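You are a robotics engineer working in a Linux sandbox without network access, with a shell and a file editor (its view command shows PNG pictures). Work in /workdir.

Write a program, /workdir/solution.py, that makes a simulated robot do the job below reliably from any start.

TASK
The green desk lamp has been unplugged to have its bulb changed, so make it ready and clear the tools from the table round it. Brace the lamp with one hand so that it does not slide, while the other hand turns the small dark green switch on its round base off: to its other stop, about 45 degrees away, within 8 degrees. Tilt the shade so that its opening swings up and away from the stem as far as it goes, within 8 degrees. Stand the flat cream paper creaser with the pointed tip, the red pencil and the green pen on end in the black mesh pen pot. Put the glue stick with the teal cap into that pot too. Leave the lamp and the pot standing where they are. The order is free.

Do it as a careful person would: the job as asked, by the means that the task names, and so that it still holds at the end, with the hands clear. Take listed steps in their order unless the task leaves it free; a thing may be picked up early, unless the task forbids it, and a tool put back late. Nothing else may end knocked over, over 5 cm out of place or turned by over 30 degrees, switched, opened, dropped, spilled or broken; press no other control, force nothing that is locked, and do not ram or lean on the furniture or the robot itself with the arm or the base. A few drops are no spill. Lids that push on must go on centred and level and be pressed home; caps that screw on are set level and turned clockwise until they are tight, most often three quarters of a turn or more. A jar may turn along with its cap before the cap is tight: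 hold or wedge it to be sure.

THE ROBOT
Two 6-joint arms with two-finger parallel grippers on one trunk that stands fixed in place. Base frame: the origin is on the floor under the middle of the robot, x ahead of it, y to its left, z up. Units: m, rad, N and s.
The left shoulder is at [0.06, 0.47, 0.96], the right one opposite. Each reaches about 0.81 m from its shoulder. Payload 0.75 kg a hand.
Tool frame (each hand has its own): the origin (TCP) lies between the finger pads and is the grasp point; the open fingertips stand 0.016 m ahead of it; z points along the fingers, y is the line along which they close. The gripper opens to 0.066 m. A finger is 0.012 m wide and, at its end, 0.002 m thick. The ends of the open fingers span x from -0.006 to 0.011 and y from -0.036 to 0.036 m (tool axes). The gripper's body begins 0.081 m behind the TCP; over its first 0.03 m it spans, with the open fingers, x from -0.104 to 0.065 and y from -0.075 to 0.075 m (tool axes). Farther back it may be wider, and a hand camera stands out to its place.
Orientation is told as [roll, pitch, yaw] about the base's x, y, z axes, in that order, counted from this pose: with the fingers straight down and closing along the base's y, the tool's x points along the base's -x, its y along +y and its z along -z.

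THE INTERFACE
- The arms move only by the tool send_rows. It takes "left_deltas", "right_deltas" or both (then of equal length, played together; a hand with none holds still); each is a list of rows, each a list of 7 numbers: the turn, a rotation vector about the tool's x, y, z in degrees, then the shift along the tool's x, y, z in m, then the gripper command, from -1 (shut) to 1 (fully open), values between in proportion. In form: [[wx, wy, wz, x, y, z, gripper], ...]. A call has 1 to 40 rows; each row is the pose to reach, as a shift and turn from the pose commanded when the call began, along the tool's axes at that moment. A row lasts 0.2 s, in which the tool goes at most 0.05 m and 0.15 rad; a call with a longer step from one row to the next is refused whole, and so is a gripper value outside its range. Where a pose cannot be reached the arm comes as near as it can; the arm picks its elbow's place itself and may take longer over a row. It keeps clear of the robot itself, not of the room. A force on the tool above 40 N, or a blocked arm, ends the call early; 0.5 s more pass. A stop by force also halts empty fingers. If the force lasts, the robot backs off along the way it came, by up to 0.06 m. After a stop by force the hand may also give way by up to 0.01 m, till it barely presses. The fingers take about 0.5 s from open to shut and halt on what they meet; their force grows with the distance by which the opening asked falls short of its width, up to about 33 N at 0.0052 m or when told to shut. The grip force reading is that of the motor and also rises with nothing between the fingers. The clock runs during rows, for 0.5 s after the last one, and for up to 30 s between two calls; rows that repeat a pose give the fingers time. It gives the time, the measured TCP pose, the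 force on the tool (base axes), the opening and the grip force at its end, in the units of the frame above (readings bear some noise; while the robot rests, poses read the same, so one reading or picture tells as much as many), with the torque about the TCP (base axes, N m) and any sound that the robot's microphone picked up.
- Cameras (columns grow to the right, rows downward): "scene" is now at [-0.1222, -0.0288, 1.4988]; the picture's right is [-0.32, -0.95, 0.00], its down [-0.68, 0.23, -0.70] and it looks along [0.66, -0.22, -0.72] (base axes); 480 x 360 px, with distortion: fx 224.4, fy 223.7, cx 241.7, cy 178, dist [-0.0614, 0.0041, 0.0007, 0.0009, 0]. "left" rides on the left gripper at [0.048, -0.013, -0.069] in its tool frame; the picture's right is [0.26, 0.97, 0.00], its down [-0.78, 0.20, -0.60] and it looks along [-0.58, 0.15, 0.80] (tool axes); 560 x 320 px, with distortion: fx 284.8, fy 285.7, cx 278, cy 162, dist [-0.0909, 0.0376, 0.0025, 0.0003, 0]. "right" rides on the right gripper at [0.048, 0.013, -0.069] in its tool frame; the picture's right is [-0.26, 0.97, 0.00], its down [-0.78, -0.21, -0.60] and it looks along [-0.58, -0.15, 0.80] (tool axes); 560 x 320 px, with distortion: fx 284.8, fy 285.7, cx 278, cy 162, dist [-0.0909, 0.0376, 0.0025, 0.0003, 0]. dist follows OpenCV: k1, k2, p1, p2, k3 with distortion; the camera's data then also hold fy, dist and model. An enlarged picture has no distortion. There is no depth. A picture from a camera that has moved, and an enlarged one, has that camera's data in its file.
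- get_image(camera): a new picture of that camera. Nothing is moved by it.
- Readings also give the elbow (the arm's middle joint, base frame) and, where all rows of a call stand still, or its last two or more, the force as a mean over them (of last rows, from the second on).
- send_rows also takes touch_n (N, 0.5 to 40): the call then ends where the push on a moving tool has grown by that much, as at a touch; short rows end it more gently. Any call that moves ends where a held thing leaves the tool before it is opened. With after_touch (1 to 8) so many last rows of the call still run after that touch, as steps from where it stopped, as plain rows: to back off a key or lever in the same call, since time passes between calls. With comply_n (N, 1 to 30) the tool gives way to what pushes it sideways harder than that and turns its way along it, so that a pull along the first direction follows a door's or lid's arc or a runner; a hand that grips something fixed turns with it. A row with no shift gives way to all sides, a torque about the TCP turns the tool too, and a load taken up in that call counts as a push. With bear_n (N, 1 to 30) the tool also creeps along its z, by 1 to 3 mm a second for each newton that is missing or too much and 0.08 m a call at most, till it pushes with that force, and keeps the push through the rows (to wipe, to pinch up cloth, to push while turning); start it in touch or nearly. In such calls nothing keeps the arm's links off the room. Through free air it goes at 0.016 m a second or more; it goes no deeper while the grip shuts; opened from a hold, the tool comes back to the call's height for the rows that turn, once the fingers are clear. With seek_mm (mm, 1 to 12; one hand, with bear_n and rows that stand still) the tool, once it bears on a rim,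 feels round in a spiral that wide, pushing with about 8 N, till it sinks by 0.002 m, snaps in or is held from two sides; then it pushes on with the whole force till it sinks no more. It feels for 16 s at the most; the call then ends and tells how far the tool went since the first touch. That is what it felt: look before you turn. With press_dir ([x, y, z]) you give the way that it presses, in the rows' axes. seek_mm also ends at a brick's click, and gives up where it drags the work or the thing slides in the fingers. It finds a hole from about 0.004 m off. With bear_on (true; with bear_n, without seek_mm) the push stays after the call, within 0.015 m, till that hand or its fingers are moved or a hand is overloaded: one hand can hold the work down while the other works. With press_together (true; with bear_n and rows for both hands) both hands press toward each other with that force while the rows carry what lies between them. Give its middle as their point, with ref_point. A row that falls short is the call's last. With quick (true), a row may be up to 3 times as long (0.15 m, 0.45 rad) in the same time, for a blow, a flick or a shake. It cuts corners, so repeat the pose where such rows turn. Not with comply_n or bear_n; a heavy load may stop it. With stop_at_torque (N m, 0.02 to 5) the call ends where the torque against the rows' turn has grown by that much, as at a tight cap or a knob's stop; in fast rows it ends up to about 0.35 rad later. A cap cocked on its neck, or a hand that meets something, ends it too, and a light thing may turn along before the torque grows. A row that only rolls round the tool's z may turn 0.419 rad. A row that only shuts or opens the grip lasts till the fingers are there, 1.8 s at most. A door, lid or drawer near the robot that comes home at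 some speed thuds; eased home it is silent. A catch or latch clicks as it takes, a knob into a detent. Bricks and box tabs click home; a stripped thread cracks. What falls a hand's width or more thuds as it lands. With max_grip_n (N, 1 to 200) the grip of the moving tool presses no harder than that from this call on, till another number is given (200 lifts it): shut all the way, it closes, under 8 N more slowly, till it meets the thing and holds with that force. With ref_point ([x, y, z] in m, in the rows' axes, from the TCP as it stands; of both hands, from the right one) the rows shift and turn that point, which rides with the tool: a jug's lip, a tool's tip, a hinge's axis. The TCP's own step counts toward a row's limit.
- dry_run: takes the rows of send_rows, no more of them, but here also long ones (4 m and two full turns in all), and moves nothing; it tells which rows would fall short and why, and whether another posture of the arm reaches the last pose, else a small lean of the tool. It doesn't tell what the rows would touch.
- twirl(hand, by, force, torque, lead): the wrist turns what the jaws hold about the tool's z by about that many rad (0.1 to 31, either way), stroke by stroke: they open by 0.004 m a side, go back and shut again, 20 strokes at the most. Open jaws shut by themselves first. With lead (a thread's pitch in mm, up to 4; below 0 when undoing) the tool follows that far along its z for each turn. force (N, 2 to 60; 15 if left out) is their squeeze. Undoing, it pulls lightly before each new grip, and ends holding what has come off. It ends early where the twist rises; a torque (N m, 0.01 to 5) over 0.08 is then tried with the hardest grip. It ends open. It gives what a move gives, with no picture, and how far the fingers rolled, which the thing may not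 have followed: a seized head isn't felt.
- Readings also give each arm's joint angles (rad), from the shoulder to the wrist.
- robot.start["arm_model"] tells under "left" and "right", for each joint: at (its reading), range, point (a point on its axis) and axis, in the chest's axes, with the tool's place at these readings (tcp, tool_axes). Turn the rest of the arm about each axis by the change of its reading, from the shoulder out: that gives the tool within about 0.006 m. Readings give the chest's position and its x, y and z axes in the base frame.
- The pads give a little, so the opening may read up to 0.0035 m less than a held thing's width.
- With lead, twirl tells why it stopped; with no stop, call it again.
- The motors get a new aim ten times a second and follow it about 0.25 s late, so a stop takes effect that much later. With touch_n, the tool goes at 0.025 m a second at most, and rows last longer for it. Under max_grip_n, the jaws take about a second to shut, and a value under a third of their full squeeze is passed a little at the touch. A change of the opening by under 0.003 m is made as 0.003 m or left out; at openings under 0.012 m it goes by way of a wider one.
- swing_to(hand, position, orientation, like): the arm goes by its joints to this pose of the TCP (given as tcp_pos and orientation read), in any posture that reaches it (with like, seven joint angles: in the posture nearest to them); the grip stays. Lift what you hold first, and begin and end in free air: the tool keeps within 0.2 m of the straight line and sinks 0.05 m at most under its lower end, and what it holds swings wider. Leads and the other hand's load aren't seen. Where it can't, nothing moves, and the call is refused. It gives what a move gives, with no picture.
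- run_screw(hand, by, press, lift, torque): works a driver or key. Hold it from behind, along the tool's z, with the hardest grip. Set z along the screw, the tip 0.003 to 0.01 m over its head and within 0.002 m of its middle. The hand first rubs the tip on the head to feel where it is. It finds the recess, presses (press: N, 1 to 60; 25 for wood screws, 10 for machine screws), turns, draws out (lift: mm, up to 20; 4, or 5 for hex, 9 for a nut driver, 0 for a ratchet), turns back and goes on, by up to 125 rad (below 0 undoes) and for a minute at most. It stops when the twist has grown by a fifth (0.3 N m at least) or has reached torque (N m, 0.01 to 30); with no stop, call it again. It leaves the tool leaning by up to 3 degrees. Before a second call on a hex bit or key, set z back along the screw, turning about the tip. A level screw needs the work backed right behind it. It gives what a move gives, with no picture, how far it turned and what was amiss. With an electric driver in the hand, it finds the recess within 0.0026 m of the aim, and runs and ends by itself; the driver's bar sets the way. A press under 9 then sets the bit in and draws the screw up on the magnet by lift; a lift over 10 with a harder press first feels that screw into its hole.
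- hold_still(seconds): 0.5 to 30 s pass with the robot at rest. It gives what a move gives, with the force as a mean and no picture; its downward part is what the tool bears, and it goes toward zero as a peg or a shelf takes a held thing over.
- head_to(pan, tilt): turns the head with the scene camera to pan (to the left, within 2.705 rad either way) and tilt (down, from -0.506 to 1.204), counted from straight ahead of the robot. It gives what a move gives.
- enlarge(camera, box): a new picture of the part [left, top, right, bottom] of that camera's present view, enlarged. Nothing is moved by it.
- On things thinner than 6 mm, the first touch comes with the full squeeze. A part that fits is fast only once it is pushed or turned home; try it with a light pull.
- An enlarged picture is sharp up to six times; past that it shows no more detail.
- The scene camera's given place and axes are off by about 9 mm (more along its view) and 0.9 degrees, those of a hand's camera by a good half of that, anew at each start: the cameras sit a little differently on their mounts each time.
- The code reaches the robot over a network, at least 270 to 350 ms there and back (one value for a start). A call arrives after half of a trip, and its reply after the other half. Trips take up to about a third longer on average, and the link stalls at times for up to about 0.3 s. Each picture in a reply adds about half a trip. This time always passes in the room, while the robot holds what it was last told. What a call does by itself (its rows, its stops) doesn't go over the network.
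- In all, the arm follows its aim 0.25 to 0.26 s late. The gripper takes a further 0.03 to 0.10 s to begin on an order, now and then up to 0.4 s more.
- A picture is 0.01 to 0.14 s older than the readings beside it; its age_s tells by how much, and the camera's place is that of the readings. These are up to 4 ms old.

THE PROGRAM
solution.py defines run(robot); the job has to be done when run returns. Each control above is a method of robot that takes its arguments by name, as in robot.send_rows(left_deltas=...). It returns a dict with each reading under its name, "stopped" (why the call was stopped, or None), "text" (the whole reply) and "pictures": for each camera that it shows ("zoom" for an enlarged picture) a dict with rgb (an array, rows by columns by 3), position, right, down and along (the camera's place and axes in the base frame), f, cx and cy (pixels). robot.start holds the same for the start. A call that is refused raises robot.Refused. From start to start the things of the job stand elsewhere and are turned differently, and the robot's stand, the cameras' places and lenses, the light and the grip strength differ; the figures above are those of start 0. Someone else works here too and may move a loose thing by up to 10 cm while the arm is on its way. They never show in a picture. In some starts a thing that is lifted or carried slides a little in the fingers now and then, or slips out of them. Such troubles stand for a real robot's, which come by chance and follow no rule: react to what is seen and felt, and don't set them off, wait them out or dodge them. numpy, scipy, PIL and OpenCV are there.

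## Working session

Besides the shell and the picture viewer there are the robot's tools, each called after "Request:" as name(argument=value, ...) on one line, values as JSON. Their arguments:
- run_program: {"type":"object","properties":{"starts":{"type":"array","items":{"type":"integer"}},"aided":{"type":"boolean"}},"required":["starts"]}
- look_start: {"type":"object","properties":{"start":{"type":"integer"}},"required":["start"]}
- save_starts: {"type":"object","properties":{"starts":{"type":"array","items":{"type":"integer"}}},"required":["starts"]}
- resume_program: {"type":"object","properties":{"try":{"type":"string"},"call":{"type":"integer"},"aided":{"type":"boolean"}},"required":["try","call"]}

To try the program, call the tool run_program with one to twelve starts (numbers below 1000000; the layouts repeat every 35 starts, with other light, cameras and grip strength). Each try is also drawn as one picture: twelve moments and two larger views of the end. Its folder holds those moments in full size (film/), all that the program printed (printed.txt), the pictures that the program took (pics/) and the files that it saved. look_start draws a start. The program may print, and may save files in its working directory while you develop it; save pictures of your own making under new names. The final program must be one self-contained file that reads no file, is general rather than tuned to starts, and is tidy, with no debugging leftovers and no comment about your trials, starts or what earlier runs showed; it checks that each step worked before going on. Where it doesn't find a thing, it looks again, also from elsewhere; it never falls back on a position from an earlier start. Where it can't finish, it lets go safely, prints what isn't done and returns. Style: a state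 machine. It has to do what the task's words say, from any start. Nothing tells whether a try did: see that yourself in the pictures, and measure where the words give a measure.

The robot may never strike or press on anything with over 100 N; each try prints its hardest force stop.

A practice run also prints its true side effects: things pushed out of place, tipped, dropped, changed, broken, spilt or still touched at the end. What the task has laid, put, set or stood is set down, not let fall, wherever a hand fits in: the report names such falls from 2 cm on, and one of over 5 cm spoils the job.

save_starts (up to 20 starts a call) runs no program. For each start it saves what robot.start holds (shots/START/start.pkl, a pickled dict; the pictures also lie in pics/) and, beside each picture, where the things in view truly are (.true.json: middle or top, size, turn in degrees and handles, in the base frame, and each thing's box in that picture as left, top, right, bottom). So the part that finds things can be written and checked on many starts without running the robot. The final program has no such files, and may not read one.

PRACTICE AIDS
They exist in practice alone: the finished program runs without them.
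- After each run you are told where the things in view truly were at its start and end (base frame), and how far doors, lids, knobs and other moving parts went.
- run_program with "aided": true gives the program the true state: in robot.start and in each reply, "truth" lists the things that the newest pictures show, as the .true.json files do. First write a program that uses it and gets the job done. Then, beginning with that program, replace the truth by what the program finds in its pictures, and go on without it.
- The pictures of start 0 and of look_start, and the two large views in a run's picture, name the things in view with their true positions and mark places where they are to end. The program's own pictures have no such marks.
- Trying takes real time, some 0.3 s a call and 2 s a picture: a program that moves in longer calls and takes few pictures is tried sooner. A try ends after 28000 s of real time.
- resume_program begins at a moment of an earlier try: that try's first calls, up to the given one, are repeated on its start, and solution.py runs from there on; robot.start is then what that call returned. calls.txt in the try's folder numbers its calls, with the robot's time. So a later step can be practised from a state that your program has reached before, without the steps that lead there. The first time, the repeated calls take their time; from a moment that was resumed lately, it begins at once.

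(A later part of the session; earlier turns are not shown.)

View /workdir/v/a.png

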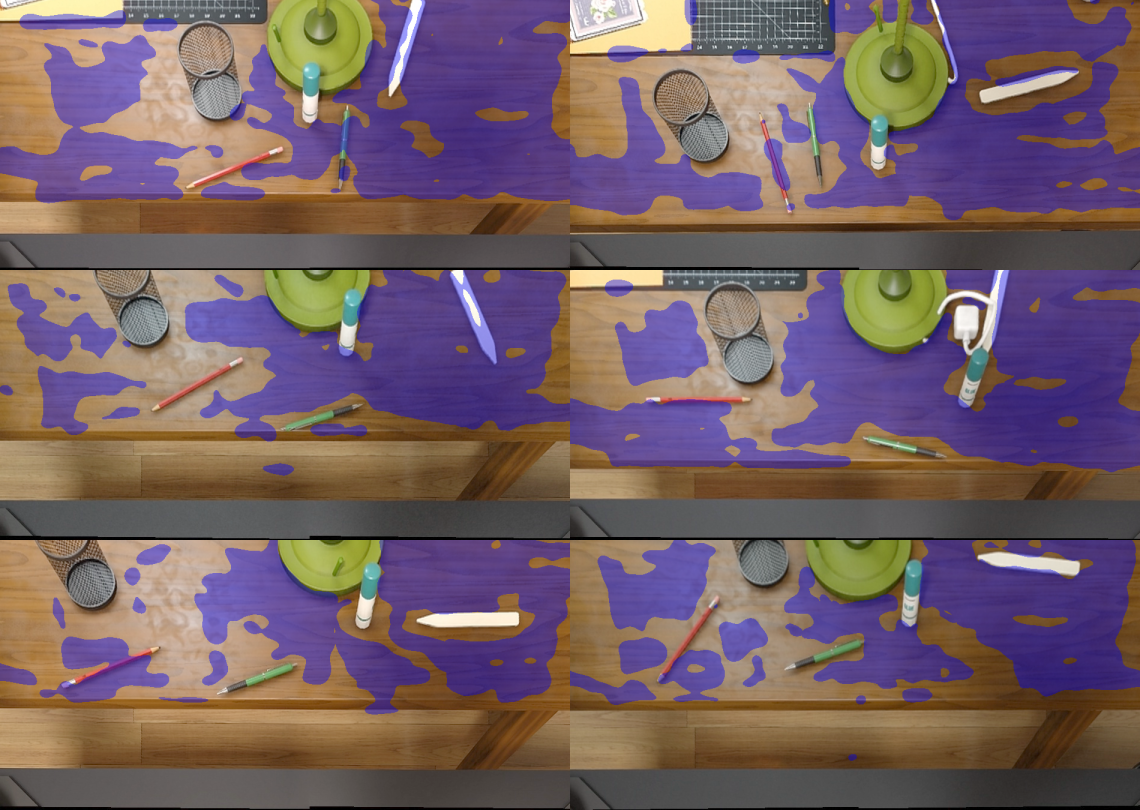

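```bash
cd /workdir; wc -l src/*.py dev/*.py; cat src/10_geometry.py src/20_views.py
```

```text
   134 src/10_geometry.py
   327 src/20_views.py
   414 src/30_things.py
   170 src/40_planning.py
   214 src/50_arm.py
   264 src/60_plans.py
   355 src/70_job.py
    38 dev/ba.py
    28 dev/common.py
    18 dev/e1.py
    21 dev/e2.py
    56 dev/e3.py
    10 dev/e4.py
    19 dev/e5.py
    23 dev/e6.py
    15 dev/fake.py
    16 dev/g.py
    45 dev/g1.py
    17 dev/g2.py
    20 dev/g3.py
    15 dev/j1.py
    23 dev/j2.py
    12 dev/j3.py
    21 dev/j4.py
     8 dev/j5.py
    16 dev/lampmoves.py
    81 dev/lib0.py
    55 dev/off.py
     9 dev/p1.py
    15 dev/p2.py
    40 dev/pot1.py
    14 dev/pot2.py
    75 dev/rec.py
    31 dev/reg.py
    60 dev/reg2.py
    11 dev/s1.py
    10 dev/s2.py
    16 dev/s3.py
    15 dev/s4.py
    26 dev/snap.py
     8 dev/sub.py
    23 dev/t1.py
     8 dev/t10.py
    16 dev/t11.py
    12 dev/t12.py
    44 dev/t2.py
    11 dev/t3.py
    14 dev/t4.py
    55 dev/t5.py
     8 dev/t6.py
     8 dev/t7.py
    10 dev/t8.py
    11 dev/t9.py
  2985 total
from functools import cached_property, partial
from types import SimpleNamespace

import cv2
import numpy as np
from scipy.ndimage import binary_propagation, distance_transform_edt, map_coordinates
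from scipy.spatial.transform import Rotation

TABLE = 0.75
UP = np.array([0.0, 0.0, 1.0])
FINGERS_DOWN = np.diag([-1.0, 1.0, -1.0])
SIDES = {"left": 1, "right": -1}
MAX_OPENING, EMPTY = 0.066, 0.002
# In tool axes: the middle of the fingers' ends, their two corners, and where the pads hold a thing.
FINGERTIP = np.array([0.0035, 0.0, 0.016])
FINGERTIP_CORNERS = FINGERTIP + np.outer([-0.005, 0.005], [1, 0, 0])
PADS = np.array([0.0035, 0.0, 0.011])


class Trouble(Exception):
    """A step did not work; the state machine decides how to go on."""


# ---------------------------------------------------------------- geometry

def unit(v):
    v = np.asarray(v, float)
    return v / np.linalg.norm(v, axis=-1, keepdims=True)


def length(v):
    return np.linalg.norm(v, axis=-1)


def wrap(angle):
    return (angle + np.pi) % (2 * np.pi) - np.pi


def turn(rotvec):
    rotvec = np.array(rotvec, float)
    return Rotation.from_rotvec(rotvec.reshape(-1, 3)).as_matrix().reshape(rotvec.shape + (3,))


def turn_vector(matrix):
    return Rotation.from_matrix(matrix).as_rotvec()


def about_y(angle):
    return turn(np.multiply.outer(angle, [0.0, 1.0, 0.0]))


def about_z(angle):
    return turn(np.multiply.outer(angle, UP))


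def heading(angle):
    """Level unit vector(s) at this bearing."""
    return np.stack([np.cos(angle), np.sin(angle), np.zeros_like(angle)], -1)


def bearing(v):
    return np.arctan2(v[..., 1], v[..., 0])


def leaning(towards, tilt, roll):
    """Tool axes with the fingers tilted from straight down towards a bearing, then rolled."""
    return about_z(towards) @ about_y(-np.asarray(tilt)) @ FINGERS_DOWN @ about_z(roll)


def relative(origin, axes, point, point_axes):
    """A pose as seen from a frame."""
    return np.einsum("...i,...ij->...j", point - origin, axes), np.swapaxes(axes, -1, -2) @ point_axes


def combinations(*ranges):
    return [grid.ravel() for grid in np.meshgrid(*ranges, indexing="ij")]


def at_height(point, z):
    return np.array([point[0], point[1], z])


def ring(centre, radius, count=48):
    return centre + radius * heading(np.linspace(0, 2 * np.pi, count, endpoint=False))


# ---------------------------------------------------------------- kinematics

UPPER_ARM, FOREARM, HAND, ARM_BEND = 0.3059, 0.300, 0.1998, 0.196
# The wrist's pitch is kept positive, so that no path crosses its singularity.
JOINT_LOW = np.array([-1.2, -1.2, 0.12, -2.92, 0.2, -2.85])
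JOINT_HIGH = np.array([1.9, 1.185, 2.9, 2.92, 2.12, 2.85])
HOME = np.array([0.0, -0.335, 1.585, 0.0, 1.9, 0.0])


def shoulder(side):
    return np.array([0.06, 0.47 * side, 0.96])


def forward(side, q):
    """TCP, tool axes, elbow and forearm axes for joint angles (one set or many)."""
    q = np.asarray(q, float)
    base = about_z(-side * q[..., 0])
    elbow = shoulder(side) + UPPER_ARM * (base @ about_y(q[..., 1] + ARM_BEND))[..., 2]
    forearm = base @ about_y(q[..., 1] + q[..., 2]) @ about_z(-side * q[..., 3])
    axes = forearm @ about_y(q[..., 4]) @ about_z(-side * q[..., 5])
    return elbow + FOREARM * forearm[..., 2] + HAND * axes[..., 2], axes, elbow, forearm


def inverse(side, tcp, axes):
    """Joint angles for tool poses, and how far (rad) they stay within their limits."""
    wrist = tcp - HAND * axes[..., 2] - shoulder(side)
    span = np.clip(length(wrist), 0.05, UPPER_ARM + FOREARM - 1e-6)
    slope = np.arctan2(length(wrist[..., :2]), wrist[..., 2])
    upper = slope - np.arccos((UPPER_ARM ** 2 + span ** 2 - FOREARM ** 2) / (2 * UPPER_ARM * span))
    lower = slope + np.arccos((FOREARM ** 2 + span ** 2 - UPPER_ARM ** 2) / (2 * FOREARM * span))
    rest = np.swapaxes(about_z(bearing(wrist)) @ about_y(lower), -1, -2) @ axes
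    q = np.stack([-side * bearing(wrist), upper - ARM_BEND, lower - upper + ARM_BEND,
                  -side * np.arctan2(rest[..., 1, 2], rest[..., 0, 2]),
                  np.arccos(np.clip(rest[..., 2, 2], -1, 1)),
                  -side * np.arctan2(rest[..., 2, 1], -rest[..., 2, 0])], -1)
    room = np.minimum(q - JOINT_LOW, JOINT_HIGH - q).min(-1)
    return q, np.minimum(room, 5 * (UPPER_ARM + FOREARM - 0.008 - length(wrist)))


def joint_loads(side, q):
    """Rough torque of the arm's weight on joints 2 to 5."""
    tcp, axes, elbow, forearm = forward(side, q)
    wrist = tcp - HAND * axes[:, 2]
    pitch = heading(np.pi / 2 - side * q[0])
    weights = [(6.5, tcp - 0.1 * axes[:, 2]), (7.5, 0.4 * elbow + 0.6 * wrist), (8.0, (shoulder(side) + elbow) / 2)]
    joints = [(shoulder(side), pitch, 3), (elbow, pitch, 2), (wrist, -side * forearm[:, 2], 1), (wrist, forearm[:, 1], 1)]
    return np.array([sum(np.cross(axis, at - point)[2] * -weight for weight, at in weights[:count])
                     for point, axis, count in joints])


# ---------------------------------------------------------------- pictures

PIXEL = 0.001


class View:
    """A picture with its camera's lens and calibrated pose."""

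    def __init__(self, picture, position, axes, clear=None):
        self.picture, self.position, self.axes = picture, position, axes
        self.rgb = picture["rgb"]
        self.size = np.array(self.rgb.shape[1::-1])
        self.focal = np.array([picture["f"], picture.get("fy", picture["f"])])
        self.centre = np.array([picture["cx"], picture["cy"]])
        self.dist = np.array(picture.get("dist", np.zeros(5)), float)
        self.clear = np.ones(self.rgb.shape[:2], np.uint8) if clear is None else clear

    @cached_property
    def colours(self):
        return colour_maps(self.rgb, self.clear > 0)

    def project(self, points):
        local = (points - self.position) @ self.axes
        depth = np.maximum(local[..., 2], 1e-4)
        x, y = np.clip(local[..., 0] / depth, -1.6, 1.6), np.clip(local[..., 1] / depth, -1.6, 1.6)
        k1, k2, p1, p2, k3 = self.dist
        r2 = x * x + y * y
        gain = 1 + r2 * (k1 + r2 * (k2 + r2 * k3))
        bent = [x * gain + 2 * p1 * x * y + p2 * (r2 + 2 * x * x), y * gain + p1 * (r2 + 2 * y * y) + 2 * p2 * x * y]
        return np.stack(bent, -1) * self.focal + self.centre

    def colour_at(self, points, colour):
        """How well the picture fits a colour (or one for each column) at a 2-D array of points."""
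        pixels = self.project(points).astype(np.float32)
        pixels[(pixels[..., 1] < 0) | (pixels[..., 1] > self.size[1] - 1)] = -1e5
        pixels[..., 1] += colour * self.size[1]
        return cv2.remap(self.colours.reshape(-1, self.size[0]), pixels, None, cv2.INTER_LINEAR, borderValue=np.nan)

    def outline(self, points):
        """The outline of a convex solid in the picture."""
        ahead = points[(points - self.position) @ self.axes[:, 2] > 0.004]
        return cv2.convexHull(np.round(self.project(ahead)).astype(np.int32)) if len(ahead) > 2 else None

    def hide(self, solids):
        """Mark what lies behind these convex solids as unseen."""
        for outline in map(self.outline, solids):
            if outline is not None:
                cv2.fillConvexPoly(self.clear, outline, 0)
        return self

    def unmasked(self):
        return View(self.picture, self.position, self.axes)

    def local_rays(self, pixels):
        lens = np.array([[self.focal[0], 0, self.centre[0]], [0, self.focal[1], self.centre[1]], [0, 0, 1]])
        flat = cv2.undistortPoints(np.array(pixels, float).reshape(-1, 1, 2), lens, self.dist).reshape(-1, 2)
        return np.c_[flat, np.ones(len(flat))]

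    def on_level(self, pixels, z):
        return meet_level(self.position, self.local_rays(pixels) @ self.axes.T, z)

    def resample(self, points, image=None):
        """The picture's colours at a 2-D array of points, and which of them are seen."""
        pixels = self.project(points).astype(np.float32)
        image = self.rgb if image is None else image
        return (cv2.remap(image, pixels, None, cv2.INTER_LINEAR, borderMode=cv2.BORDER_REPLICATE),
                cv2.remap(self.clear, pixels, None, cv2.INTER_NEAREST) > 0)


def meet_level(origin, rays, z):
    return origin + rays * ((z - origin[2]) / rays[..., 2:])


def camera_axes(picture):
    return turn(turn_vector(np.array([picture["right"], picture["down"], picture["along"]]).T))


def level_grid(low, high, z):
    """Points of a level patch: rows run along x, columns along y."""
    x, y = np.meshgrid(np.arange(low[0], high[0] - 1e-6, PIXEL), np.arange(low[1], high[1] - 1e-6, PIXEL), indexing="ij")
    return np.stack([x, y, np.full_like(x, z)], -1)


def blur(image, sigma):
    return cv2.GaussianBlur(image.astype(np.float32), (0, 0), sigma)


def shrink(mask, size):
    return cv2.erode(mask.astype(np.uint8), np.ones((size, size), np.uint8)) > 0


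def wooden(image):
    r, g, b = np.moveaxis(blur(image, 1.2), -1, 0)
    return (r > 1.06 * g) & (r > 1.14 * b) & (r > 18) & (r < 2.8 * g)


def ramp(value, low, high):
    return np.clip((value - low) / (high - low), 0, 1)


LAMP_GREEN, DARK_GREEN, RED, PEN_GREEN, TEAL, WHITE, BLACK, GREY = range(8)


def colour_maps(image, seen):
    """How well each pixel fits each of the colours above, from 0 to 1; NaN where it is unseen."""
    r, g, b = np.moveaxis(np.log(blur(image, 0.8) + 4), -1, 0)
    green, blue = g - r, b - g
    wood = (green < -0.25) & (green > -0.8) & (blue < -0.45) & seen
    level = np.median(r[wood]) if wood.mean() > 0.03 else 4.75
    lit = ramp(g - level, -1.9, -1.4)
    pale = ramp(np.abs(green), 0.3, 0.15) * ramp(np.abs(blue), 0.45, 0.25)
    maps = np.array([
        ramp(green, -0.22, -0.02) * ramp(blue, -0.3, -0.55) * lit,
        ramp(green, 0.15, 0.45) * ramp(blue, -0.3, -0.55),
        ramp(blue - green, 0.1, 0.6) * ramp(green, -0.2, -0.4),
        ramp(green, -0.05, 0.25) * ramp(blue, -1.0, -0.75) * ramp(blue, 0.0, -0.15) * lit,
        ramp(green, 0.2, 0.5) * ramp(blue, -0.45, -0.28) * lit,
        ramp(b - level, -0.55, 0.75) * pale,
        ramp(r - level, 0.15, -0.85),
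        ramp(b - r, -0.7, 0.0) * ramp(g - level, 0.7, 0.3)], np.float32)
    return np.where(seen, maps, np.float32("nan"))


def grain(image, seen):
    """The wood's grain with even contrast, and where there is wood."""
    mask = shrink(wooden(image) & seen, 5)
    grey = np.log(image.astype(np.float32) @ np.float32([0.5, 0.4, 0.1]) + 5) * mask
    band = mask * (blur(grey, 1) / (blur(mask, 1) + 1e-4) - blur(grey, 4) / (blur(mask, 4) + 1e-4))
    return band / np.sqrt(blur(band * band, 10) + 1e-5), mask


class TableMap(View):
    """Enlarged scene pictures, stitched into what that camera would see looking straight down."""

    LOW, HIGH = np.array([0.15, -0.55]), np.array([0.85, 0.60])

    def __init__(self, views):
        self.points = level_grid(self.LOW, self.HIGH, TABLE)
        position, self.scene_axes = views[0].position, views[0].axes
        total, weight = 0, 0
        for view in views:
            image, seen = view.resample(self.points)
            share = cv2.distanceTransform(seen.astype(np.uint8), cv2.DIST_L2, 3).clip(0, 200)
            total, weight = total + image * share[..., None], weight + share
        row, column = (position[:2] - self.LOW) / PIXEL
        picture = {"rgb": (total / np.maximum(weight, 1e-3)[..., None]).astype(np.uint8),
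                   "f": (position[2] - TABLE) / PIXEL, "cx": column, "cy": row}
        super().__init__(picture, position, np.array([[0, 1, 0], [1, 0, 0], [0, 0, -1.0]]), (weight > 0).astype(np.uint8))
        self.grain, self.wood = grain(self.rgb, weight > 0)

    def cell(self, point):
        index = np.round((np.asarray(point)[..., :2] - self.LOW) / PIXEL).astype(int)
        return np.clip(index, 0, np.array(self.clear.shape) - 1)

    def scene_rays(self, points):
        return (points - self.position) @ self.scene_axes

    def match(self, view, scene_pose, reach, tolerance):
        """Pixels of a hand picture whose grain is found in the map, with the scene camera's rays to it."""
        (top, left), (bottom, right) = self.cell(view.position - 0.4), self.cell(view.position + 0.4)
        points = self.points[top:bottom, left:right]

        def corrected(map_points):
            return meet_level(scene_pose[0], self.scene_rays(map_points) @ scene_pose[1].T, TABLE)

        image, seen = view.resample(corrected(points))
        distance = length(points - view.position)
        band, mask = grain(image, seen & (distance < min(0.48, 3.0 * (view.position[2] - TABLE))))
        padded = np.pad(self.grain, reach)[top:, left:]
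        half = 24 if mask.sum() > 20000 else 15
        step = int(np.clip(np.sqrt(mask.sum() / 150), 7, 24))
        found = []
        for i in range(half, band.shape[0] - half, step):
            for j in range(half, band.shape[1] - half, step):
                patch = np.s_[i - half:i + half + 1, j - half:j + half + 1]
                if mask[patch].mean() < 0.6:
                    continue
                window = padded[i - half:i + half + 1 + 2 * reach, j - half:j + half + 1 + 2 * reach]
                fit = cv2.matchTemplate(window, band[patch], cv2.TM_CCOEFF_NORMED)
                _, best, _, (col, row) = cv2.minMaxLoc(fit)
                if best > 0.33 and 0 < col < 2 * reach and 0 < row < 2 * reach:
                    shift = [row - reach + peak(*fit[row - 1:row + 2, col]), col - reach + peak(*fit[row, col - 1:col + 2]), 0]
                    found.append((points[i, j], points[i, j] + PIXEL * np.array(shift)))
        if len(found) < 12:
            return None
        expected, actual = np.array(found).transpose(1, 0, 2)
        _, agree = cv2.findHomography(expected[:, :2] / PIXEL, actual[:, :2] / PIXEL, cv2.RANSAC, tolerance / PIXEL)
        if agree is None or agree.sum() < max(12, 0.2 * len(found)):
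            return None
        agree = agree.ravel() > 0
        return view.local_rays(view.project(corrected(expected[agree]))), self.scene_rays(actual[agree])


def peak(before, best, after):
    return 0.5 * (before - after) / (before - 2 * best + after - 1e-9)


# ---------------------------------------------------------------- calibration

# Outline of the two open fingertips as the right hand's camera sees them (tool axes).
FINGER_OUTLINES = np.array([
    [(15.3, -49.1, -20), (8.2, -32.1, 16), (-1.7, -32.2, 16), (-7.2, -30.6, -20)],
    [(-17.4, 37.2, -20), (-1.4, 32.7, 16), (8.5, 32.9, 16), (14.6, 51.6, -20)]]) / 1000


class Calibration:
    """Running estimate of what the readings get wrong.

    It holds the pose error of the scene camera and, for each arm, the joints' zero errors, their
    sag under load and the pose error of the hand camera. Each hand picture that is matched with
    the table map refines it; the joints' play at that moment is estimated along with it.
    """

    SCENE_SPREAD = [0.012] * 3 + [0.01] * 3
    ARM_SPREAD = [0.015, 0.015, 0.02, 0.04, 0.03, 0.08] + [0.002, 0.003, 0.006, 0.006] + [0.005] * 3 + [0.006] * 3
    PLAY = np.array([0.002, 0.0015, 0.002, 0.002, 0.003, 0.0025])

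    def __init__(self):
        self.state = np.zeros(6 + 2 * len(self.ARM_SPREAD))
        self.information = np.diag(np.array(self.SCENE_SPREAD + 2 * self.ARM_SPREAD) ** -2.0)
        self.play = {side: np.zeros(6) for side in SIDES.values()}
        self.matches = {side: 0 for side in SIDES.values()}
        self.mount = {}

    def part(self, side):
        start = 6 + (side < 0) * len(self.ARM_SPREAD)
        return slice(start, start + len(self.ARM_SPREAD))

    def scene_pose(self, position, axes, state=None):
        error = (self.state if state is None else state)[:6]
        return position + axes @ error[:3], axes @ turn(error[3:])

    def scene_view(self, picture):
        return View(picture, *self.scene_pose(np.array(picture["position"]), camera_axes(picture)))

    def joint_errors(self, side, q, state=None, play=None):
        error = (self.state if state is None else state)[self.part(side)]
        return error[:6] + np.r_[0, error[6:10] * joint_loads(side, q), 0] + (self.play[side] if play is None else play)

    def camera_in_tool(self, side, state=None):
        error = (self.state if state is None else state)[self.part(side)]
        position, axes = self.mount[side]
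        return position + error[10:13], turn(error[13:]) @ axes

    def hand_pose(self, side, q, state=None, play=None):
        tcp, axes, _, _ = forward(side, q + self.joint_errors(side, q, state, play))
        position, lens_axes = self.camera_in_tool(side, state)
        return tcp + axes @ position, axes @ lens_axes

    def update(self, side, misfit):
        """Gauss-Newton steps on misfit(state, play), weighed against what is known so far."""
        count = len(self.state)
        prior = np.zeros((count + 6, count + 6))
        prior[:count, :count], prior[count:, count:] = self.information, np.diag(self.PLAY ** -2)
        start = np.r_[self.state, np.zeros(6)]
        active = np.r_[:6, self.part(side), count:count + 6]
        z = start.copy()
        for _ in range(3):
            residual = misfit(z[:count], z[count:])
            slope = np.zeros((len(residual), len(z)))
            for k in active:
                nudged = z + 1e-6 * (np.arange(len(z)) == k)
                slope[:, k] = (misfit(nudged[:count], nudged[count:]) - residual) / 1e-6
            total = prior + slope.T @ slope
            z = z - np.linalg.solve(total, prior @ (z - start) + slope.T @ residual)
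        information = np.linalg.inv(np.linalg.inv(total)[:count, :count])
        return z[:count], z[count:], information, (z - start) @ prior @ (z - start)

    def register(self, side, q, picture, clear, table, scene_picture):
        """Match a hand picture with the map and learn from it. Tells whether that worked."""
        state, play = self.state, self.play[side]
        scene = np.array(scene_picture["position"]), camera_axes(scene_picture)
        stages = [(14, 0.0015, [0]), (5, 0.001, [0])]
        if self.matches[side] < 2:
            stages.insert(0, (55, 0.002, [0] if self.matches[side] else np.arange(-0.12, 0.13, 0.04)))
        for reach, tolerance, rolls in stages:
            views = [View(picture, *self.hand_pose(side, q + roll * np.eye(6)[5], state, play), clear) for roll in rolls]
            found = [table.match(view, self.scene_pose(*scene, state), reach, tolerance) for view in views]
            if not any(found):
                return False
            hand_rays, scene_rays = max(filter(None, found), key=lambda pairs: len(pairs[0]))
            noise = np.array([0.0004, 0.0007]) * np.sqrt(max(1, len(hand_rays) / 12))

            def misfit(state, play):
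                position, axes = self.hand_pose(side, q, state, play)
                origin, scene_axes = self.scene_pose(*scene, state)
                gap = meet_level(position, hand_rays @ axes.T, TABLE) - meet_level(origin, scene_rays @ scene_axes.T, TABLE)
                return (gap[:, :2] / noise).ravel()

            state, play, information, surprise = self.update(side, misfit)
        if surprise > 120:
            return False
        self.state, self.play[side], self.information = state, play, information
        self.matches[side] += 1
        return True

    def fit_fingertips(self, side, picture):
        """Find where the hand camera sits from the outline of the open fingers."""
        red = blur(np.log(picture["rgb"][..., 0] + 10.0), 0.8)
        view = View(picture, *self.mount[side])
        corners = FINGER_OUTLINES * [1, -side, 1]
        points = np.concatenate([np.linspace(finger[k], finger[k + 1], n)[1:-1]
                                 for finger in corners for k, n in enumerate((22, 10, 22))])
        along = np.concatenate([np.tile(finger[k + 1] - finger[k], (n - 2, 1))
                                for finger in corners for k, n in enumerate((22, 10, 22))])
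        outward = -side * unit(view.project(points + 0.01 * along) - view.project(points)) @ [[0, -1], [1, 0]]
        shift = np.zeros(3)
        for span, step, width in ((0.016, 0.001, 3.0), (0.0015, 0.00025, 1.2)):
            shifts = shift + np.array(combinations(*[np.arange(-span, span + step / 2, step)] * 3)).T
            pixels = view.project(points - shifts[:, None])
            edge = np.tanh(2 * (sample(red, pixels + width * outward) - sample(red, pixels - width * outward))).mean(1)
            shift = shifts[edge.argmax()]
        if edge.max() < 0.35:
            return
        seen = view.project(corners.reshape(-1, 3) - shift)

        def misfit(state, _):
            placed = View(picture, *self.camera_in_tool(side, state))
            return ((placed.project(corners.reshape(-1, 3)) - seen) / 2.5).ravel()

        self.state, _, self.information, _ = self.update(side, misfit)


def sample(image, pixels):
    return map_coordinates(image, [pixels[..., 1], pixels[..., 0]], order=1, mode="nearest")
```

```bash
cd /workdir; cat src/30_things.py
```

```text
# ---------------------------------------------------------------- outlines

def outline_rows(points, colour, depth, tangent=0.0, outward=0.0, radius=0.0):
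    """Places where a colour should end: beside a tangent by a radius, or in an outward direction.

    Sizes are given in mm; depth is how far the colour reaches inward from there.
    """
    rows = np.zeros((len(points), 12))
    rows[:, :3], rows[:, 3:6], rows[:, 6:9] = np.array(points) / 1000, tangent, outward
    rows[:, 9], rows[:, 10], rows[:, 11] = np.divide(radius, 1000), np.divide(depth, 1000), colour
    return rows


def flanks(start, end, radii, colour, count):
    """Both sides of a cone."""
    share = (np.arange(count) + 0.5) / count
    points, radius = start + share[:, None] * np.subtract(end, start), np.interp(share, [0, 1], np.broadcast_to(radii, 2))
    return np.concatenate([outline_rows(points, colour, radius, way * np.subtract(end, start), radius=radius) for way in (1, -1)])


def circle(height, radius, colour, depth, count, way=1):
    """A circle round the z axis with the colour inside it (way 1) or outside it (way -1)."""
    spokes = ring(0, 1, count)
    return outline_rows(radius * spokes + height * UP, colour, depth, outward=way * spokes)


def band(start, end, radius, colour, count):
    """A coloured stretch of a rod that lies along x."""
    ends = outline_rows([(start, 0, 0), (end, 0, 0)], colour, 8, outward=[(-1, 0, 0), (1, 0, 0)])
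    return np.r_[flanks((start, 0, 0), (end, 0, 0), radius, colour, count), ends]


def contrast(view, outline, origins, axes, reach):
    """For each pose and each row of the outline, how much the colour drops there; NaN if unseen."""
    points, tangent, outward = (outline[:, k:k + 3] @ np.swapaxes(axes, -1, -2) for k in (0, 3, 6))
    points = points + origins[:, None]
    rays = unit(points - view.position)
    across = unit(np.cross(tangent, rays) + outward - rays * (outward * rays).sum(-1, keepdims=True) + 1e-9)
    radius, depth, colour = outline[:, 9:10], outline[:, 10:11], outline[:, 11]
    return (view.colour_at(points + across * (radius - np.minimum(reach, depth)), colour)
            - view.colour_at(points + across * (radius + reach), colour))


def likeness(views, outline, origins, axes, reach):
    """How well an outline at each of these poses fits the pictures, summed over them."""
    axes = np.broadcast_to(axes, (len(origins), 3, 3))
    return np.concatenate([sum(np.nansum(contrast(view, outline, origins[k:k + 2000], axes[k:k + 2000], reach), 1) for view in views)
                           for k in range(0, len(origins), 2000)]) / len(outline)


def evidence(views, outline, origin, axes):
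    """The mean contrast over what is seen of an outline, and how many whole outlines that amounts to."""
    drops = np.array([contrast(view, outline, origin[None], axes[None], 0.0025) for view in views])
    seen = np.isfinite(drops).sum()
    return np.nansum(drops) / max(seen, 1), seen / len(outline)


def climb(score, guess, spread, reaches=(0.004, 0.003, 0.002, 0.002, 0.0015, 0.0015, 0.0012, 0.0012)):
    """The parameters near a guess at which score(parameters, reach) is highest."""
    rng = np.random.default_rng(0)
    guess, shape = np.array(guess, float), np.diag(np.square(spread))
    for reach in reaches:
        trials = rng.multivariate_normal(guess, shape, 60 * len(guess))
        trials[0] = guess
        best = trials[np.argsort(-score(trials, reach))[:6 * len(guess)]]
        step = best.mean(0) - guess
        guess, shape = guess + step, 0.1 * shape + np.atleast_2d(np.cov(best.T)) + 0.5 * np.outer(step, step)
    return guess


def best_apart(trials, scores, spacing, count):
    """The best few trials that differ from each other by more than the spacing."""
    trials, chosen = trials[np.argsort(-scores)[:500]], []
    while len(trials) and len(chosen) < count:
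        chosen.append(trials[0])
        trials = trials[np.any(np.abs(trials - trials[0]) > spacing, 1)]
    return chosen


def search(score, trials, spread, count=4):
    """The best parameters: the most promising trials are each refined."""
    peaks = np.array([climb(score, trial, spread) for trial in best_apart(trials, score(trials, 0.004), 3 * np.array(spread), count)])
    return peaks[score(peaks, 0.002).argmax()]


def sight(views, outline, poses, trials, spread, cost=lambda trials: 0, count=4):
    """The pose of a family that fits the pictures best, with the evidence for it."""
    def score(values, reach):
        return likeness(views, outline, *poses(values), reach) - cost(values)

    if len(trials) > 3000:
        trials = trials[np.argsort(cost(trials) - likeness(views, outline[::3], *poses(trials), 0.004))[:3000]]
    return sighting(views, outline, poses, search(score, trials, spread, count))


def sighting(views, outline, poses, values):
    centre, axes = (part[0] for part in poses(values[None]))
    clarity, seen = evidence(views, outline, centre, axes)
    return SimpleNamespace(values=values, centre=centre, axes=axes, clarity=clarity, seen=seen)


def scatter(spreads, count):
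    """Trials strewn round zero, with zero itself first."""
    return np.random.default_rng(0).normal(size=(count, len(spreads))) * spreads * (np.arange(count) > 0)[:, None]


def spots(view, colour, z, step=4):
    """Where the patches of a colour in a picture would be, if they were at this height."""
    rows, columns = np.nonzero(blur(np.nan_to_num(view.colours[colour]), 1.5)[::step, ::step] > 0.35)
    return view.on_level(step * np.c_[columns, rows], z) if len(rows) else np.zeros((0, 3))


def on_table(xy, height=0.0):
    return np.c_[xy[:, :2], np.full(len(xy), TABLE + height)]


# ---------------------------------------------------------------- the things

class Lamp:
    """The desk lamp. Its own x points the way the shade swings; angles count from the stops to reach."""

    STEM = np.array([(0, 0, 55), (-3.5, 0.3, 133), (-13.4, 1.7, 203), (-22.9, 5, 263), (-25.1, 4.2, 303), (-17.1, 2.7, 348)])
    SHADE = np.array([(0, 19.8), (40.2, 23.8), (58.5, 40.8), (72.2, 44), (113.2, 53.9)])
    LEVER = np.array([(0, 2.8), (39, 3.7)])
    # For each moving part: its pivot, its axis, and its own axes (z along the part) when at the stop.
    HINGES = {"shade": (np.array([0, 0, 0.375]), np.array([0, 1.0, 0]), about_y(-0.611) @ about_z(0.497) @ about_y(np.pi - 0.602)),
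              "switch": (np.array([0.013, -0.0663, 0.024]), heading(-2.182), about_z(-0.611) @ about_y(1.083))}
    BODY = np.concatenate([circle(1, 85.5, LAMP_GREEN, 20, 40), circle(13.5, 85.5, LAMP_GREEN, 20, 40)]
                          + [flanks(a, b, 6, LAMP_GREEN, 4) for a, b in zip(STEM, STEM[1:])])
    OUTLINES = {"shade": np.concatenate([circle(t, r, LAMP_GREEN, 15, n) for (t, r), n in zip(SHADE[::2], (12, 24, 48))]
                                        + [flanks(t * UP, u * UP, (r, s), LAMP_GREEN, 6) for (t, r), (u, s) in (SHADE[:2], SHADE[3:])]),
                "switch": np.r_[flanks(2 * UP, 36 * UP, (2.6, 3.5), DARK_GREEN, 10), outline_rows([39 * UP], DARK_GREEN, 6, outward=UP)]}

    def __init__(self):
        self.place, self.found = np.zeros(3), False
        self.angles = {"shade": np.radians(36), "switch": np.radians(45)}

    def frame(self, place=None):
        place = self.place if place is None else place
        return place * [1, 1, 0] + TABLE * UP, about_z(place[..., 2])

    def part_frame(self, part, angle=None, place=None):
        origin, axes = self.frame(place)
        pivot, axis, at_stop = self.HINGES[part]
        return origin + axes @ pivot, axes @ turn(np.multiply.outer(self.angles[part] if angle is None else angle, axis)) @ at_stop

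    def part_cones(self, part, angle=None):
        origin, axes = self.part_frame(part, angle)
        profile = (self.SHADE if part == "shade" else self.LEVER) / 1000
        return [(origin + t * axes[:, 2], origin + u * axes[:, 2], r, s) for (t, r), (u, s) in zip(profile, profile[1:])]

    def base_cones(self):
        origin = self.frame()[0]
        return [(origin + low * UP, origin + high * UP, r, s)
                for low, high, r, s in ((0, 0.0135, 0.0855, 0.0855), (0.0135, 0.025, 0.0855, 0.062), (0.025, 0.058, 0.027, 0.012))]

    def stem_cones(self):
        origin, axes = self.frame()
        points = origin + self.STEM @ axes.T / 1000
        return [(a, b, 0.006, 0.006) for a, b in zip(points, points[1:])]

    def cones(self):
        return self.base_cones() + self.stem_cones() + self.part_cones("shade") + self.part_cones("switch")

    def score(self, views, trials, reach):
        """Trials hold x, y, yaw and the angles of the shade and the switch."""
        place = trials[:, :3]
        return (2 * likeness(views, self.BODY, *self.frame(place), reach)
                + likeness(views, self.OUTLINES["shade"], *self.part_frame("shade", trials[:, 3], place), 1.5 * reach)
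                + likeness(views, self.OUTLINES["switch"], *self.part_frame("switch", trials[:, 4], place), reach))

    def parameters(self):
        return np.r_[self.place, self.angles["shade"], self.angles["switch"]]

    def find(self, views):
        """Look for its base wherever the first view shows its colour. Tells whether it was found."""
        centres = spots(views[0], LAMP_GREEN, TABLE + 0.02, 6)
        if len(centres) == 0:
            return False
        centre = search(lambda xy, reach: likeness(views[:1], self.BODY[:80], on_table(xy), np.eye(3), 2 * reach), centres[:, :2], [0.004] * 2, 1)
        if evidence(views[:1], self.BODY[:80], at_height(centre, TABLE), np.eye(3))[0] < 0.3:
            return False
        yaw, shade = combinations(np.arange(-np.pi, np.pi, 0.04), self.angles["shade"] + np.array([-0.1, 0, 0.1]))
        trials = np.c_[np.tile(centre, (len(yaw), 1)), yaw, shade, np.full(len(yaw), self.angles["switch"])]
        yaw = search(partial(self.score, views), trials, [0.002, 0.002, 0.07, 0.07, 1e-4], 6)[2]
        self.place, self.found = np.r_[centre, yaw], True
        return True

    def track(self, views):
        """Refine where the lamp stands. Tells whether it is still about there."""
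        start, spread = self.parameters(), np.array([0.003, 0.003, 0.03])

        def score(places, reach):
            trials = np.c_[places, np.tile(start[3:], (len(places), 1))]
            return self.score(views, trials, reach) - 0.01 * length((places - start[:3]) / spread) ** 2

        self.place = climb(score, self.place, spread)
        clarity, seen = evidence(views, self.BODY[:80], *self.frame())
        return clarity > 0.3 or seen < 0.2

    def offset(self, view, spread):
        """By how much the lamp seems shifted to a hand's camera."""
        parts = [(self.BODY, *self.frame())] + [(self.OUTLINES[part], *self.part_frame(part)) for part in self.angles]

        def score(shifts, reach):
            return (sum(likeness([view], outline, origin + shifts, axes, reach * spread / 0.003) for outline, origin, axes in parts)
                    - 0.003 * (length(shifts) / spread) ** 2)

        return climb(score, np.zeros(3), [spread] * 3)

    def measure(self, part, views, spread):
        """Measure a part's angle, its pivot being known to about the spread. Tells whether the pictures show it."""
        def poses(trials):
            pivot, axes = self.part_frame(part, trials[:, 0])
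            return pivot + trials[:, 1:], axes

        trials = np.array(combinations(np.radians(np.arange(-9.0, 60, 3)), *[np.array([-spread, 0, spread])] * 3)).T
        best = sight(views, self.OUTLINES[part], poses, trials, [0.04] + [spread / 2] * 3,
                     lambda trials: 0.005 * (length(trials[:, 1:]) / spread) ** 2)
        if best.clarity * best.seen < 0.3:
            return False
        self.angles[part] = best.values[0]
        return True


class Pot:
    RADIUS, HEIGHT, FLOOR = 0.04, 0.098, 0.004
    OUTLINE = np.r_[circle(2, 39, GREY, 8, 36), circle(96, 40, GREY, 1.5, 24), circle(96, 36.5, GREY, 1.5, 24, -1),
                    flanks(0 * UP, 96 * UP, 39, GREY, 8)]

    def __init__(self):
        self.centre, self.found = np.zeros(3), False

    def cones(self):
        return [(self.centre, self.centre + self.HEIGHT * UP, self.RADIUS, self.RADIUS)]

    def hidden(self, view):
        return evidence([view], self.OUTLINE, self.centre, np.eye(3))[1] < 0.6

    def wall_distance(self, points):
        offset = points - self.centre
        return np.hypot(length(offset[..., :2]) - self.RADIUS + 0.002, np.maximum(offset[..., 2] - self.HEIGHT + 0.002, 0)) - 0.002

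    def find(self, views):
        """Look for the pot near where it was, or else all over the table. Tells whether it was found."""
        around, extent = (self.centre[:2], [0.13, 0.13]) if self.found else (np.array([0.48, 0.0]), [0.3, 0.5])
        trials = around + np.array(combinations(*[np.arange(-half, half, 0.004) for half in extent])).T
        best = sight(views, self.OUTLINE, lambda xy: (on_table(xy), about_z(0 * xy[:, 0])), trials, [0.002] * 2,
                     lambda xy: 0.03 * self.found * ramp(length(xy - around), 0.005, 0.02))
        if best.clarity < 0.14 or best.seen < 0.5:
            return False
        self.centre, self.found = best.centre, True
        return True


class Tool:
    """A thing for the pot: a rod along its own x, with its width along y. Its place is "table", "hand", "pot" or None."""

    def __init__(self, name, size, holds, colour, colour_at, outline, stands=False):
        """Sizes in mm. It can be gripped at the holds along it; its main colour is centred on colour_at."""
        self.name, self.colour, self.colour_at, self.outline, self.stands = name, colour, colour_at / 1000, outline, stands
        (self.length, self.width, self.thickness), self.holds = np.array(size) / 1000, np.array(holds) / 1000
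        self.place, self.centre, self.axes = None, np.zeros(3), np.eye(3)

    def put(self, place, centre, axes):
        self.place, self.centre, self.axes = place, centre, axes

    def ends(self):
        return self.centre + np.outer([-0.5, 0.5], self.length * self.axes[:, 0])

    def upright(self):
        return self.axes[2, 0] > 0.7

    def cones(self):
        return [(*self.ends(), self.width / 2, self.width / 2)]

    def balls(self, centre, axes):
        count, reach = int(self.length / (0.007 + self.width / 3)), self.length / 2 - self.width / 2
        return np.c_[centre + np.outer(np.linspace(-reach, reach, count), axes[:, 0]), np.full(count, self.width / 2)]

    def resting(self, trials, upright):
        """Poses on the table for rows of x, y and yaw."""
        if upright:
            return on_table(trials, self.length / 2), about_z(trials[:, 2]) @ about_y(-np.pi / 2)
        return on_table(trials, self.thickness / 2), about_z(trials[:, 2])

    def sight_on_table(self, views):
        """The likeliest pose on the table, wherever the first view shows its colour."""
        found = [SimpleNamespace(clarity=0, seen=0)]
        for upright in (False, True)[:1 + self.stands]:
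            marks = spots(views[0], self.colour, TABLE + (self.length / 2 + self.colour_at if upright else self.thickness / 2))
            marks = marks[np.all((marks[:, :2] > TableMap.LOW) & (marks[:, :2] < TableMap.HIGH), 1)]
            if len(marks):
                index, yaw = combinations(np.arange(0, len(marks), 1 + len(marks) // 1500), [0.0] if upright else np.arange(0, 2 * np.pi, 0.09))
                trials = np.c_[(marks[index] - (not upright) * self.colour_at * heading(yaw))[:, :2], yaw]
                found.append(sight(views, self.outline, partial(self.resting, upright=upright), trials, [0.003, 0.003, 0.04], count=6))
                found[-1].clarity *= 1.15 if upright else 1
        return max(found, key=lambda one: one.clarity * one.seen)

    def sight_nearby(self, views):
        """The likeliest pose on the table close to the present one."""
        upright, spreads = self.upright(), np.array([0.006, 0.006, 0.05])
        start = np.r_[self.centre[:2], bearing(self.axes[:, 1]) - np.pi / 2]
        return sight(views, self.outline, lambda steps: self.resting(start + steps * [1, 1, not upright], upright),
                     scatter(spreads, 1500), spreads / 3, lambda steps: 0.005 * length(steps / spreads) ** 2)

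    def sight_in_grip(self, scene, hand, tcp, axes, grip):
        """The likeliest pose in the fingers, where it may have slid or swivelled from its last pose in the grip.

        A pose scores by the length of edge that it explains. Trials hold three shifts and two turns
        in the grip, and by how much the whole hand seems shifted to the scene camera.
        """
        spreads = np.array([0.01, 0.002, 0.004, 0.2, 0.02, 0.003, 0.003, 0.003])
        frame = np.array([grip[1][:, 0], [0, 1, 0], np.cross(grip[1][:, 0], [0, 1, 0])])
        lengthwise = np.abs(self.outline[:, 6]) < 0.5

        def poses(steps):
            swivel = turn(steps[:, 3:5] @ frame[1:])
            centres = PADS + np.einsum("nij,nj->ni", swivel, grip[0] - PADS + steps[:, :3] @ frame)
            return tcp + centres @ axes.T, axes @ swivel @ grip[1]

        def explained(view, centres, tool_axes, reach, usual_distance, least):
            rays = centres[:, None] + self.outline[:, :3] @ np.swapaxes(tool_axes, 1, 2) - view.position
            slant = np.where(lengthwise, length(np.cross(unit(rays), tool_axes[:, None, :, 0])), 1)
            weight = slant * usual_distance / np.maximum(length(rays), 0.05)
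            return np.nansum((contrast(view, self.outline, centres, tool_axes, reach) - least) * weight, 1) / len(self.outline)

        def score(steps, reach):
            centres, tool_axes = poses(steps)
            cost = np.log1p((steps[:, :4] / spreads[:4] * [3, 1, 1, 3]) ** 2).sum(1) + length(steps[:, 4:] / spreads[4:]) ** 2 / 2
            return (explained(scene, centres + steps[:, 5:], tool_axes, reach, length(tcp - scene.position), 0.05)
                    + explained(hand, centres, tool_axes, 0.6 * reach, 0.07, 0.3) - 0.015 * cost)

        trials = np.r_[scatter(spreads / 3, 1000), scatter(spreads * [1.5, 0.5, 1, 1.5, 0.5, 0.5, 0.5, 0.5], 5000)]
        fine = np.array([0.002, 0.001, 0.0015, 0.03, 0.01, 0.002, 0.002, 0.002])
        still, moved = climb(score, 0 * fine, fine / [2, 1, 1, 3, 1, 1, 1, 1]), search(score, trials, fine)
        gain = np.diff(score(np.array([still, moved]), 0.002))[0]
        r = sighting([scene, hand], self.outline, poses, moved); r.gain=gain; r.still=still
        return r

    def sight_in_pot(self, views, pot):
        """The likeliest pose in the pot, either end up: by where its foot stands and where it passes the rim's level."""
        room, rng = Pot.RADIUS - 0.002 - self.thickness / 2, np.random.default_rng(0)

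        def poses(trials, way):
            along = unit(np.c_[trials[:, 2:4] - trials[:, :2], np.full(len(trials), Pot.HEIGHT - Pot.FLOOR)])
            across = unit(np.cross(along, heading(trials[:, 4])))
            foot = pot.centre + np.c_[trials[:, :2], np.full(len(trials), Pot.FLOOR)]
            return foot + along * self.length / 2, np.stack([way * along, across, way * np.cross(along, across)], -1)

        def cost(trials):
            return 20 * np.maximum(length(trials[:, :4].reshape(-1, 2, 2)) - room, 0).sum(1)

        places = room * rng.uniform(size=(6000, 2, 1)) ** 0.3 * heading(rng.uniform(0, 2 * np.pi, (6000, 2)))[..., :2]
        trials = np.c_[places.reshape(-1, 4), rng.uniform(0, np.pi, len(places))]
        found = [sight(views, self.outline, partial(poses, way=way), trials, [0.004, 0.004, 0.002, 0.002, 0.4], cost, 3) for way in (1, -1)]
        return max(found, key=lambda one: one.clarity * one.seen)


def the_tools():
    """In the order in which they go into the pot: the short ones first, so that they stay out of the hand's way."""
    blade = np.array([(x, y * np.interp(x, [52, 85], [11, 1]), 0) for x in np.arange(-80, 81, 10) for y in (-1, 1)])
    creaser = np.r_[outline_rows(blade, WHITE, np.abs(blade[:, 1]), outward=np.sign(blade) * [0, 1, 0]),
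                    outline_rows([(-85, y, 0) for y in (-6, -2, 2, 6)], WHITE, 10, outward=(-1, 0, 0))]
    return [Tool("glue stick", (97, 25, 25), (-35, 36), TEAL, 29, np.r_[flanks((-46, 0, 0), (6, 0, 0), 12, WHITE, 6),
                                                              flanks((10, 0, 0), (46, 0, 0), 12.3, TEAL, 7),
                                                              circle(0, 12, TEAL, 10, 12)[:, [2, 0, 1, 5, 3, 4, 8, 6, 7, 9, 10, 11]]
                                                              + 0.045 * np.eye(12)[0]], stands=True),
            Tool("pen", (142, 10.4, 10), (-48, -38, 36, 46), PEN_GREEN, -21, np.r_[band(-62, 20, 5, PEN_GREEN, 10), band(20, 55, 4.8, BLACK, 4)]),
            Tool("paper creaser", (170, 22, 5), (-60, -45, 42), WHITE, -15, creaser),
            Tool("pencil", (172, 7.6, 7.4), (-56, -42, 42, 58), RED, 4, np.r_[band(-63, 71, 3.7, RED, 14), band(-76, -64, 3.7, WHITE, 1)])]


def cone_corners(start, end, start_radius, end_radius, margin=0.0):
    """Points whose hull is a cone, grown by a margin."""
    along = unit(end - start)
    across = unit(np.cross(along, [0.3, 0.9, 0.01]))
    spokes = turn(np.outer(np.linspace(0, 2 * np.pi, 16, endpoint=False), along)) @ across
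    return np.r_[start - margin * along + (start_radius + margin) * spokes, end + margin * along + (end_radius + margin) * spokes]


class Clutter:
    """The room taken by the pale things on the table (cord, plug, bottles), carved out of several pictures."""

    CELL, HEIGHT, LOOP_HEIGHT, LOOP_REACH = 0.005, 0.17, 0.11, 0.21

    def __init__(self, views, known_cones, lamp):
        self.low = np.r_[TableMap.LOW, TABLE + self.CELL]
        axes = [np.arange(low, high, self.CELL) for low, high in zip(self.low, np.r_[TableMap.HIGH, TABLE + self.HEIGHT])]
        points = np.stack(np.meshgrid(*axes, indexing="ij"), -1)
        votes = np.array([self.vote(view, points.reshape(len(points), -1, 3), known_cones, 0.08 if k else 0.3) for k, view in enumerate(views)])
        votes = votes.reshape(-1, *points.shape[:-1])
        possible, count = (votes >= 0).all(0), votes.sum(0)
        standing = np.logical_and.accumulate(possible & (count >= 2), 2)
        loop = (length((points - lamp)[..., :2]) < self.LOOP_REACH) & (points[..., 2] < TABLE + self.LOOP_HEIGHT)
        self.taken = standing | binary_propagation(standing & loop, np.ones((3, 3, 3)), possible & loop & (count + votes[0] >= 3))
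        self.distances = distance_transform_edt(~self.taken) * self.CELL

    @staticmethod
    def vote(view, points, known_cones, least):
        """1 where a picture shows something pale, -1 where it shows something else, 0 where it can't tell."""
        bare = View(view.picture, view.position, view.axes, view.clear.copy()).hide([cone_corners(*cone, 0.002) for cone in known_cones])
        pale = (np.nan_to_num(np.maximum(view.colours[WHITE], view.colours[TEAL])) > least).astype(np.uint8)
        pale = cv2.morphologyEx(pale, cv2.MORPH_OPEN, np.ones((3, 3), np.uint8))
        marks = cv2.dilate(pale, np.ones((3, 3), np.uint8)) + cv2.dilate(pale | (1 - bare.clear), np.ones((7, 7), np.uint8))
        marks, seen = bare.resample(points, marks)
        return (marks.astype(np.int8) - 1) * (seen & ((points - view.position) @ view.axes[:, 2] > 0.05))

    def distance(self, points):
        index = (points - self.low) / self.CELL
        inside = np.clip(np.round(index), 0, np.array(self.distances.shape) - 1).astype(int)
        return np.hypot(self.distances[inside[..., 0], inside[..., 1], inside[..., 2]], length(index - inside) * self.CELL)
```

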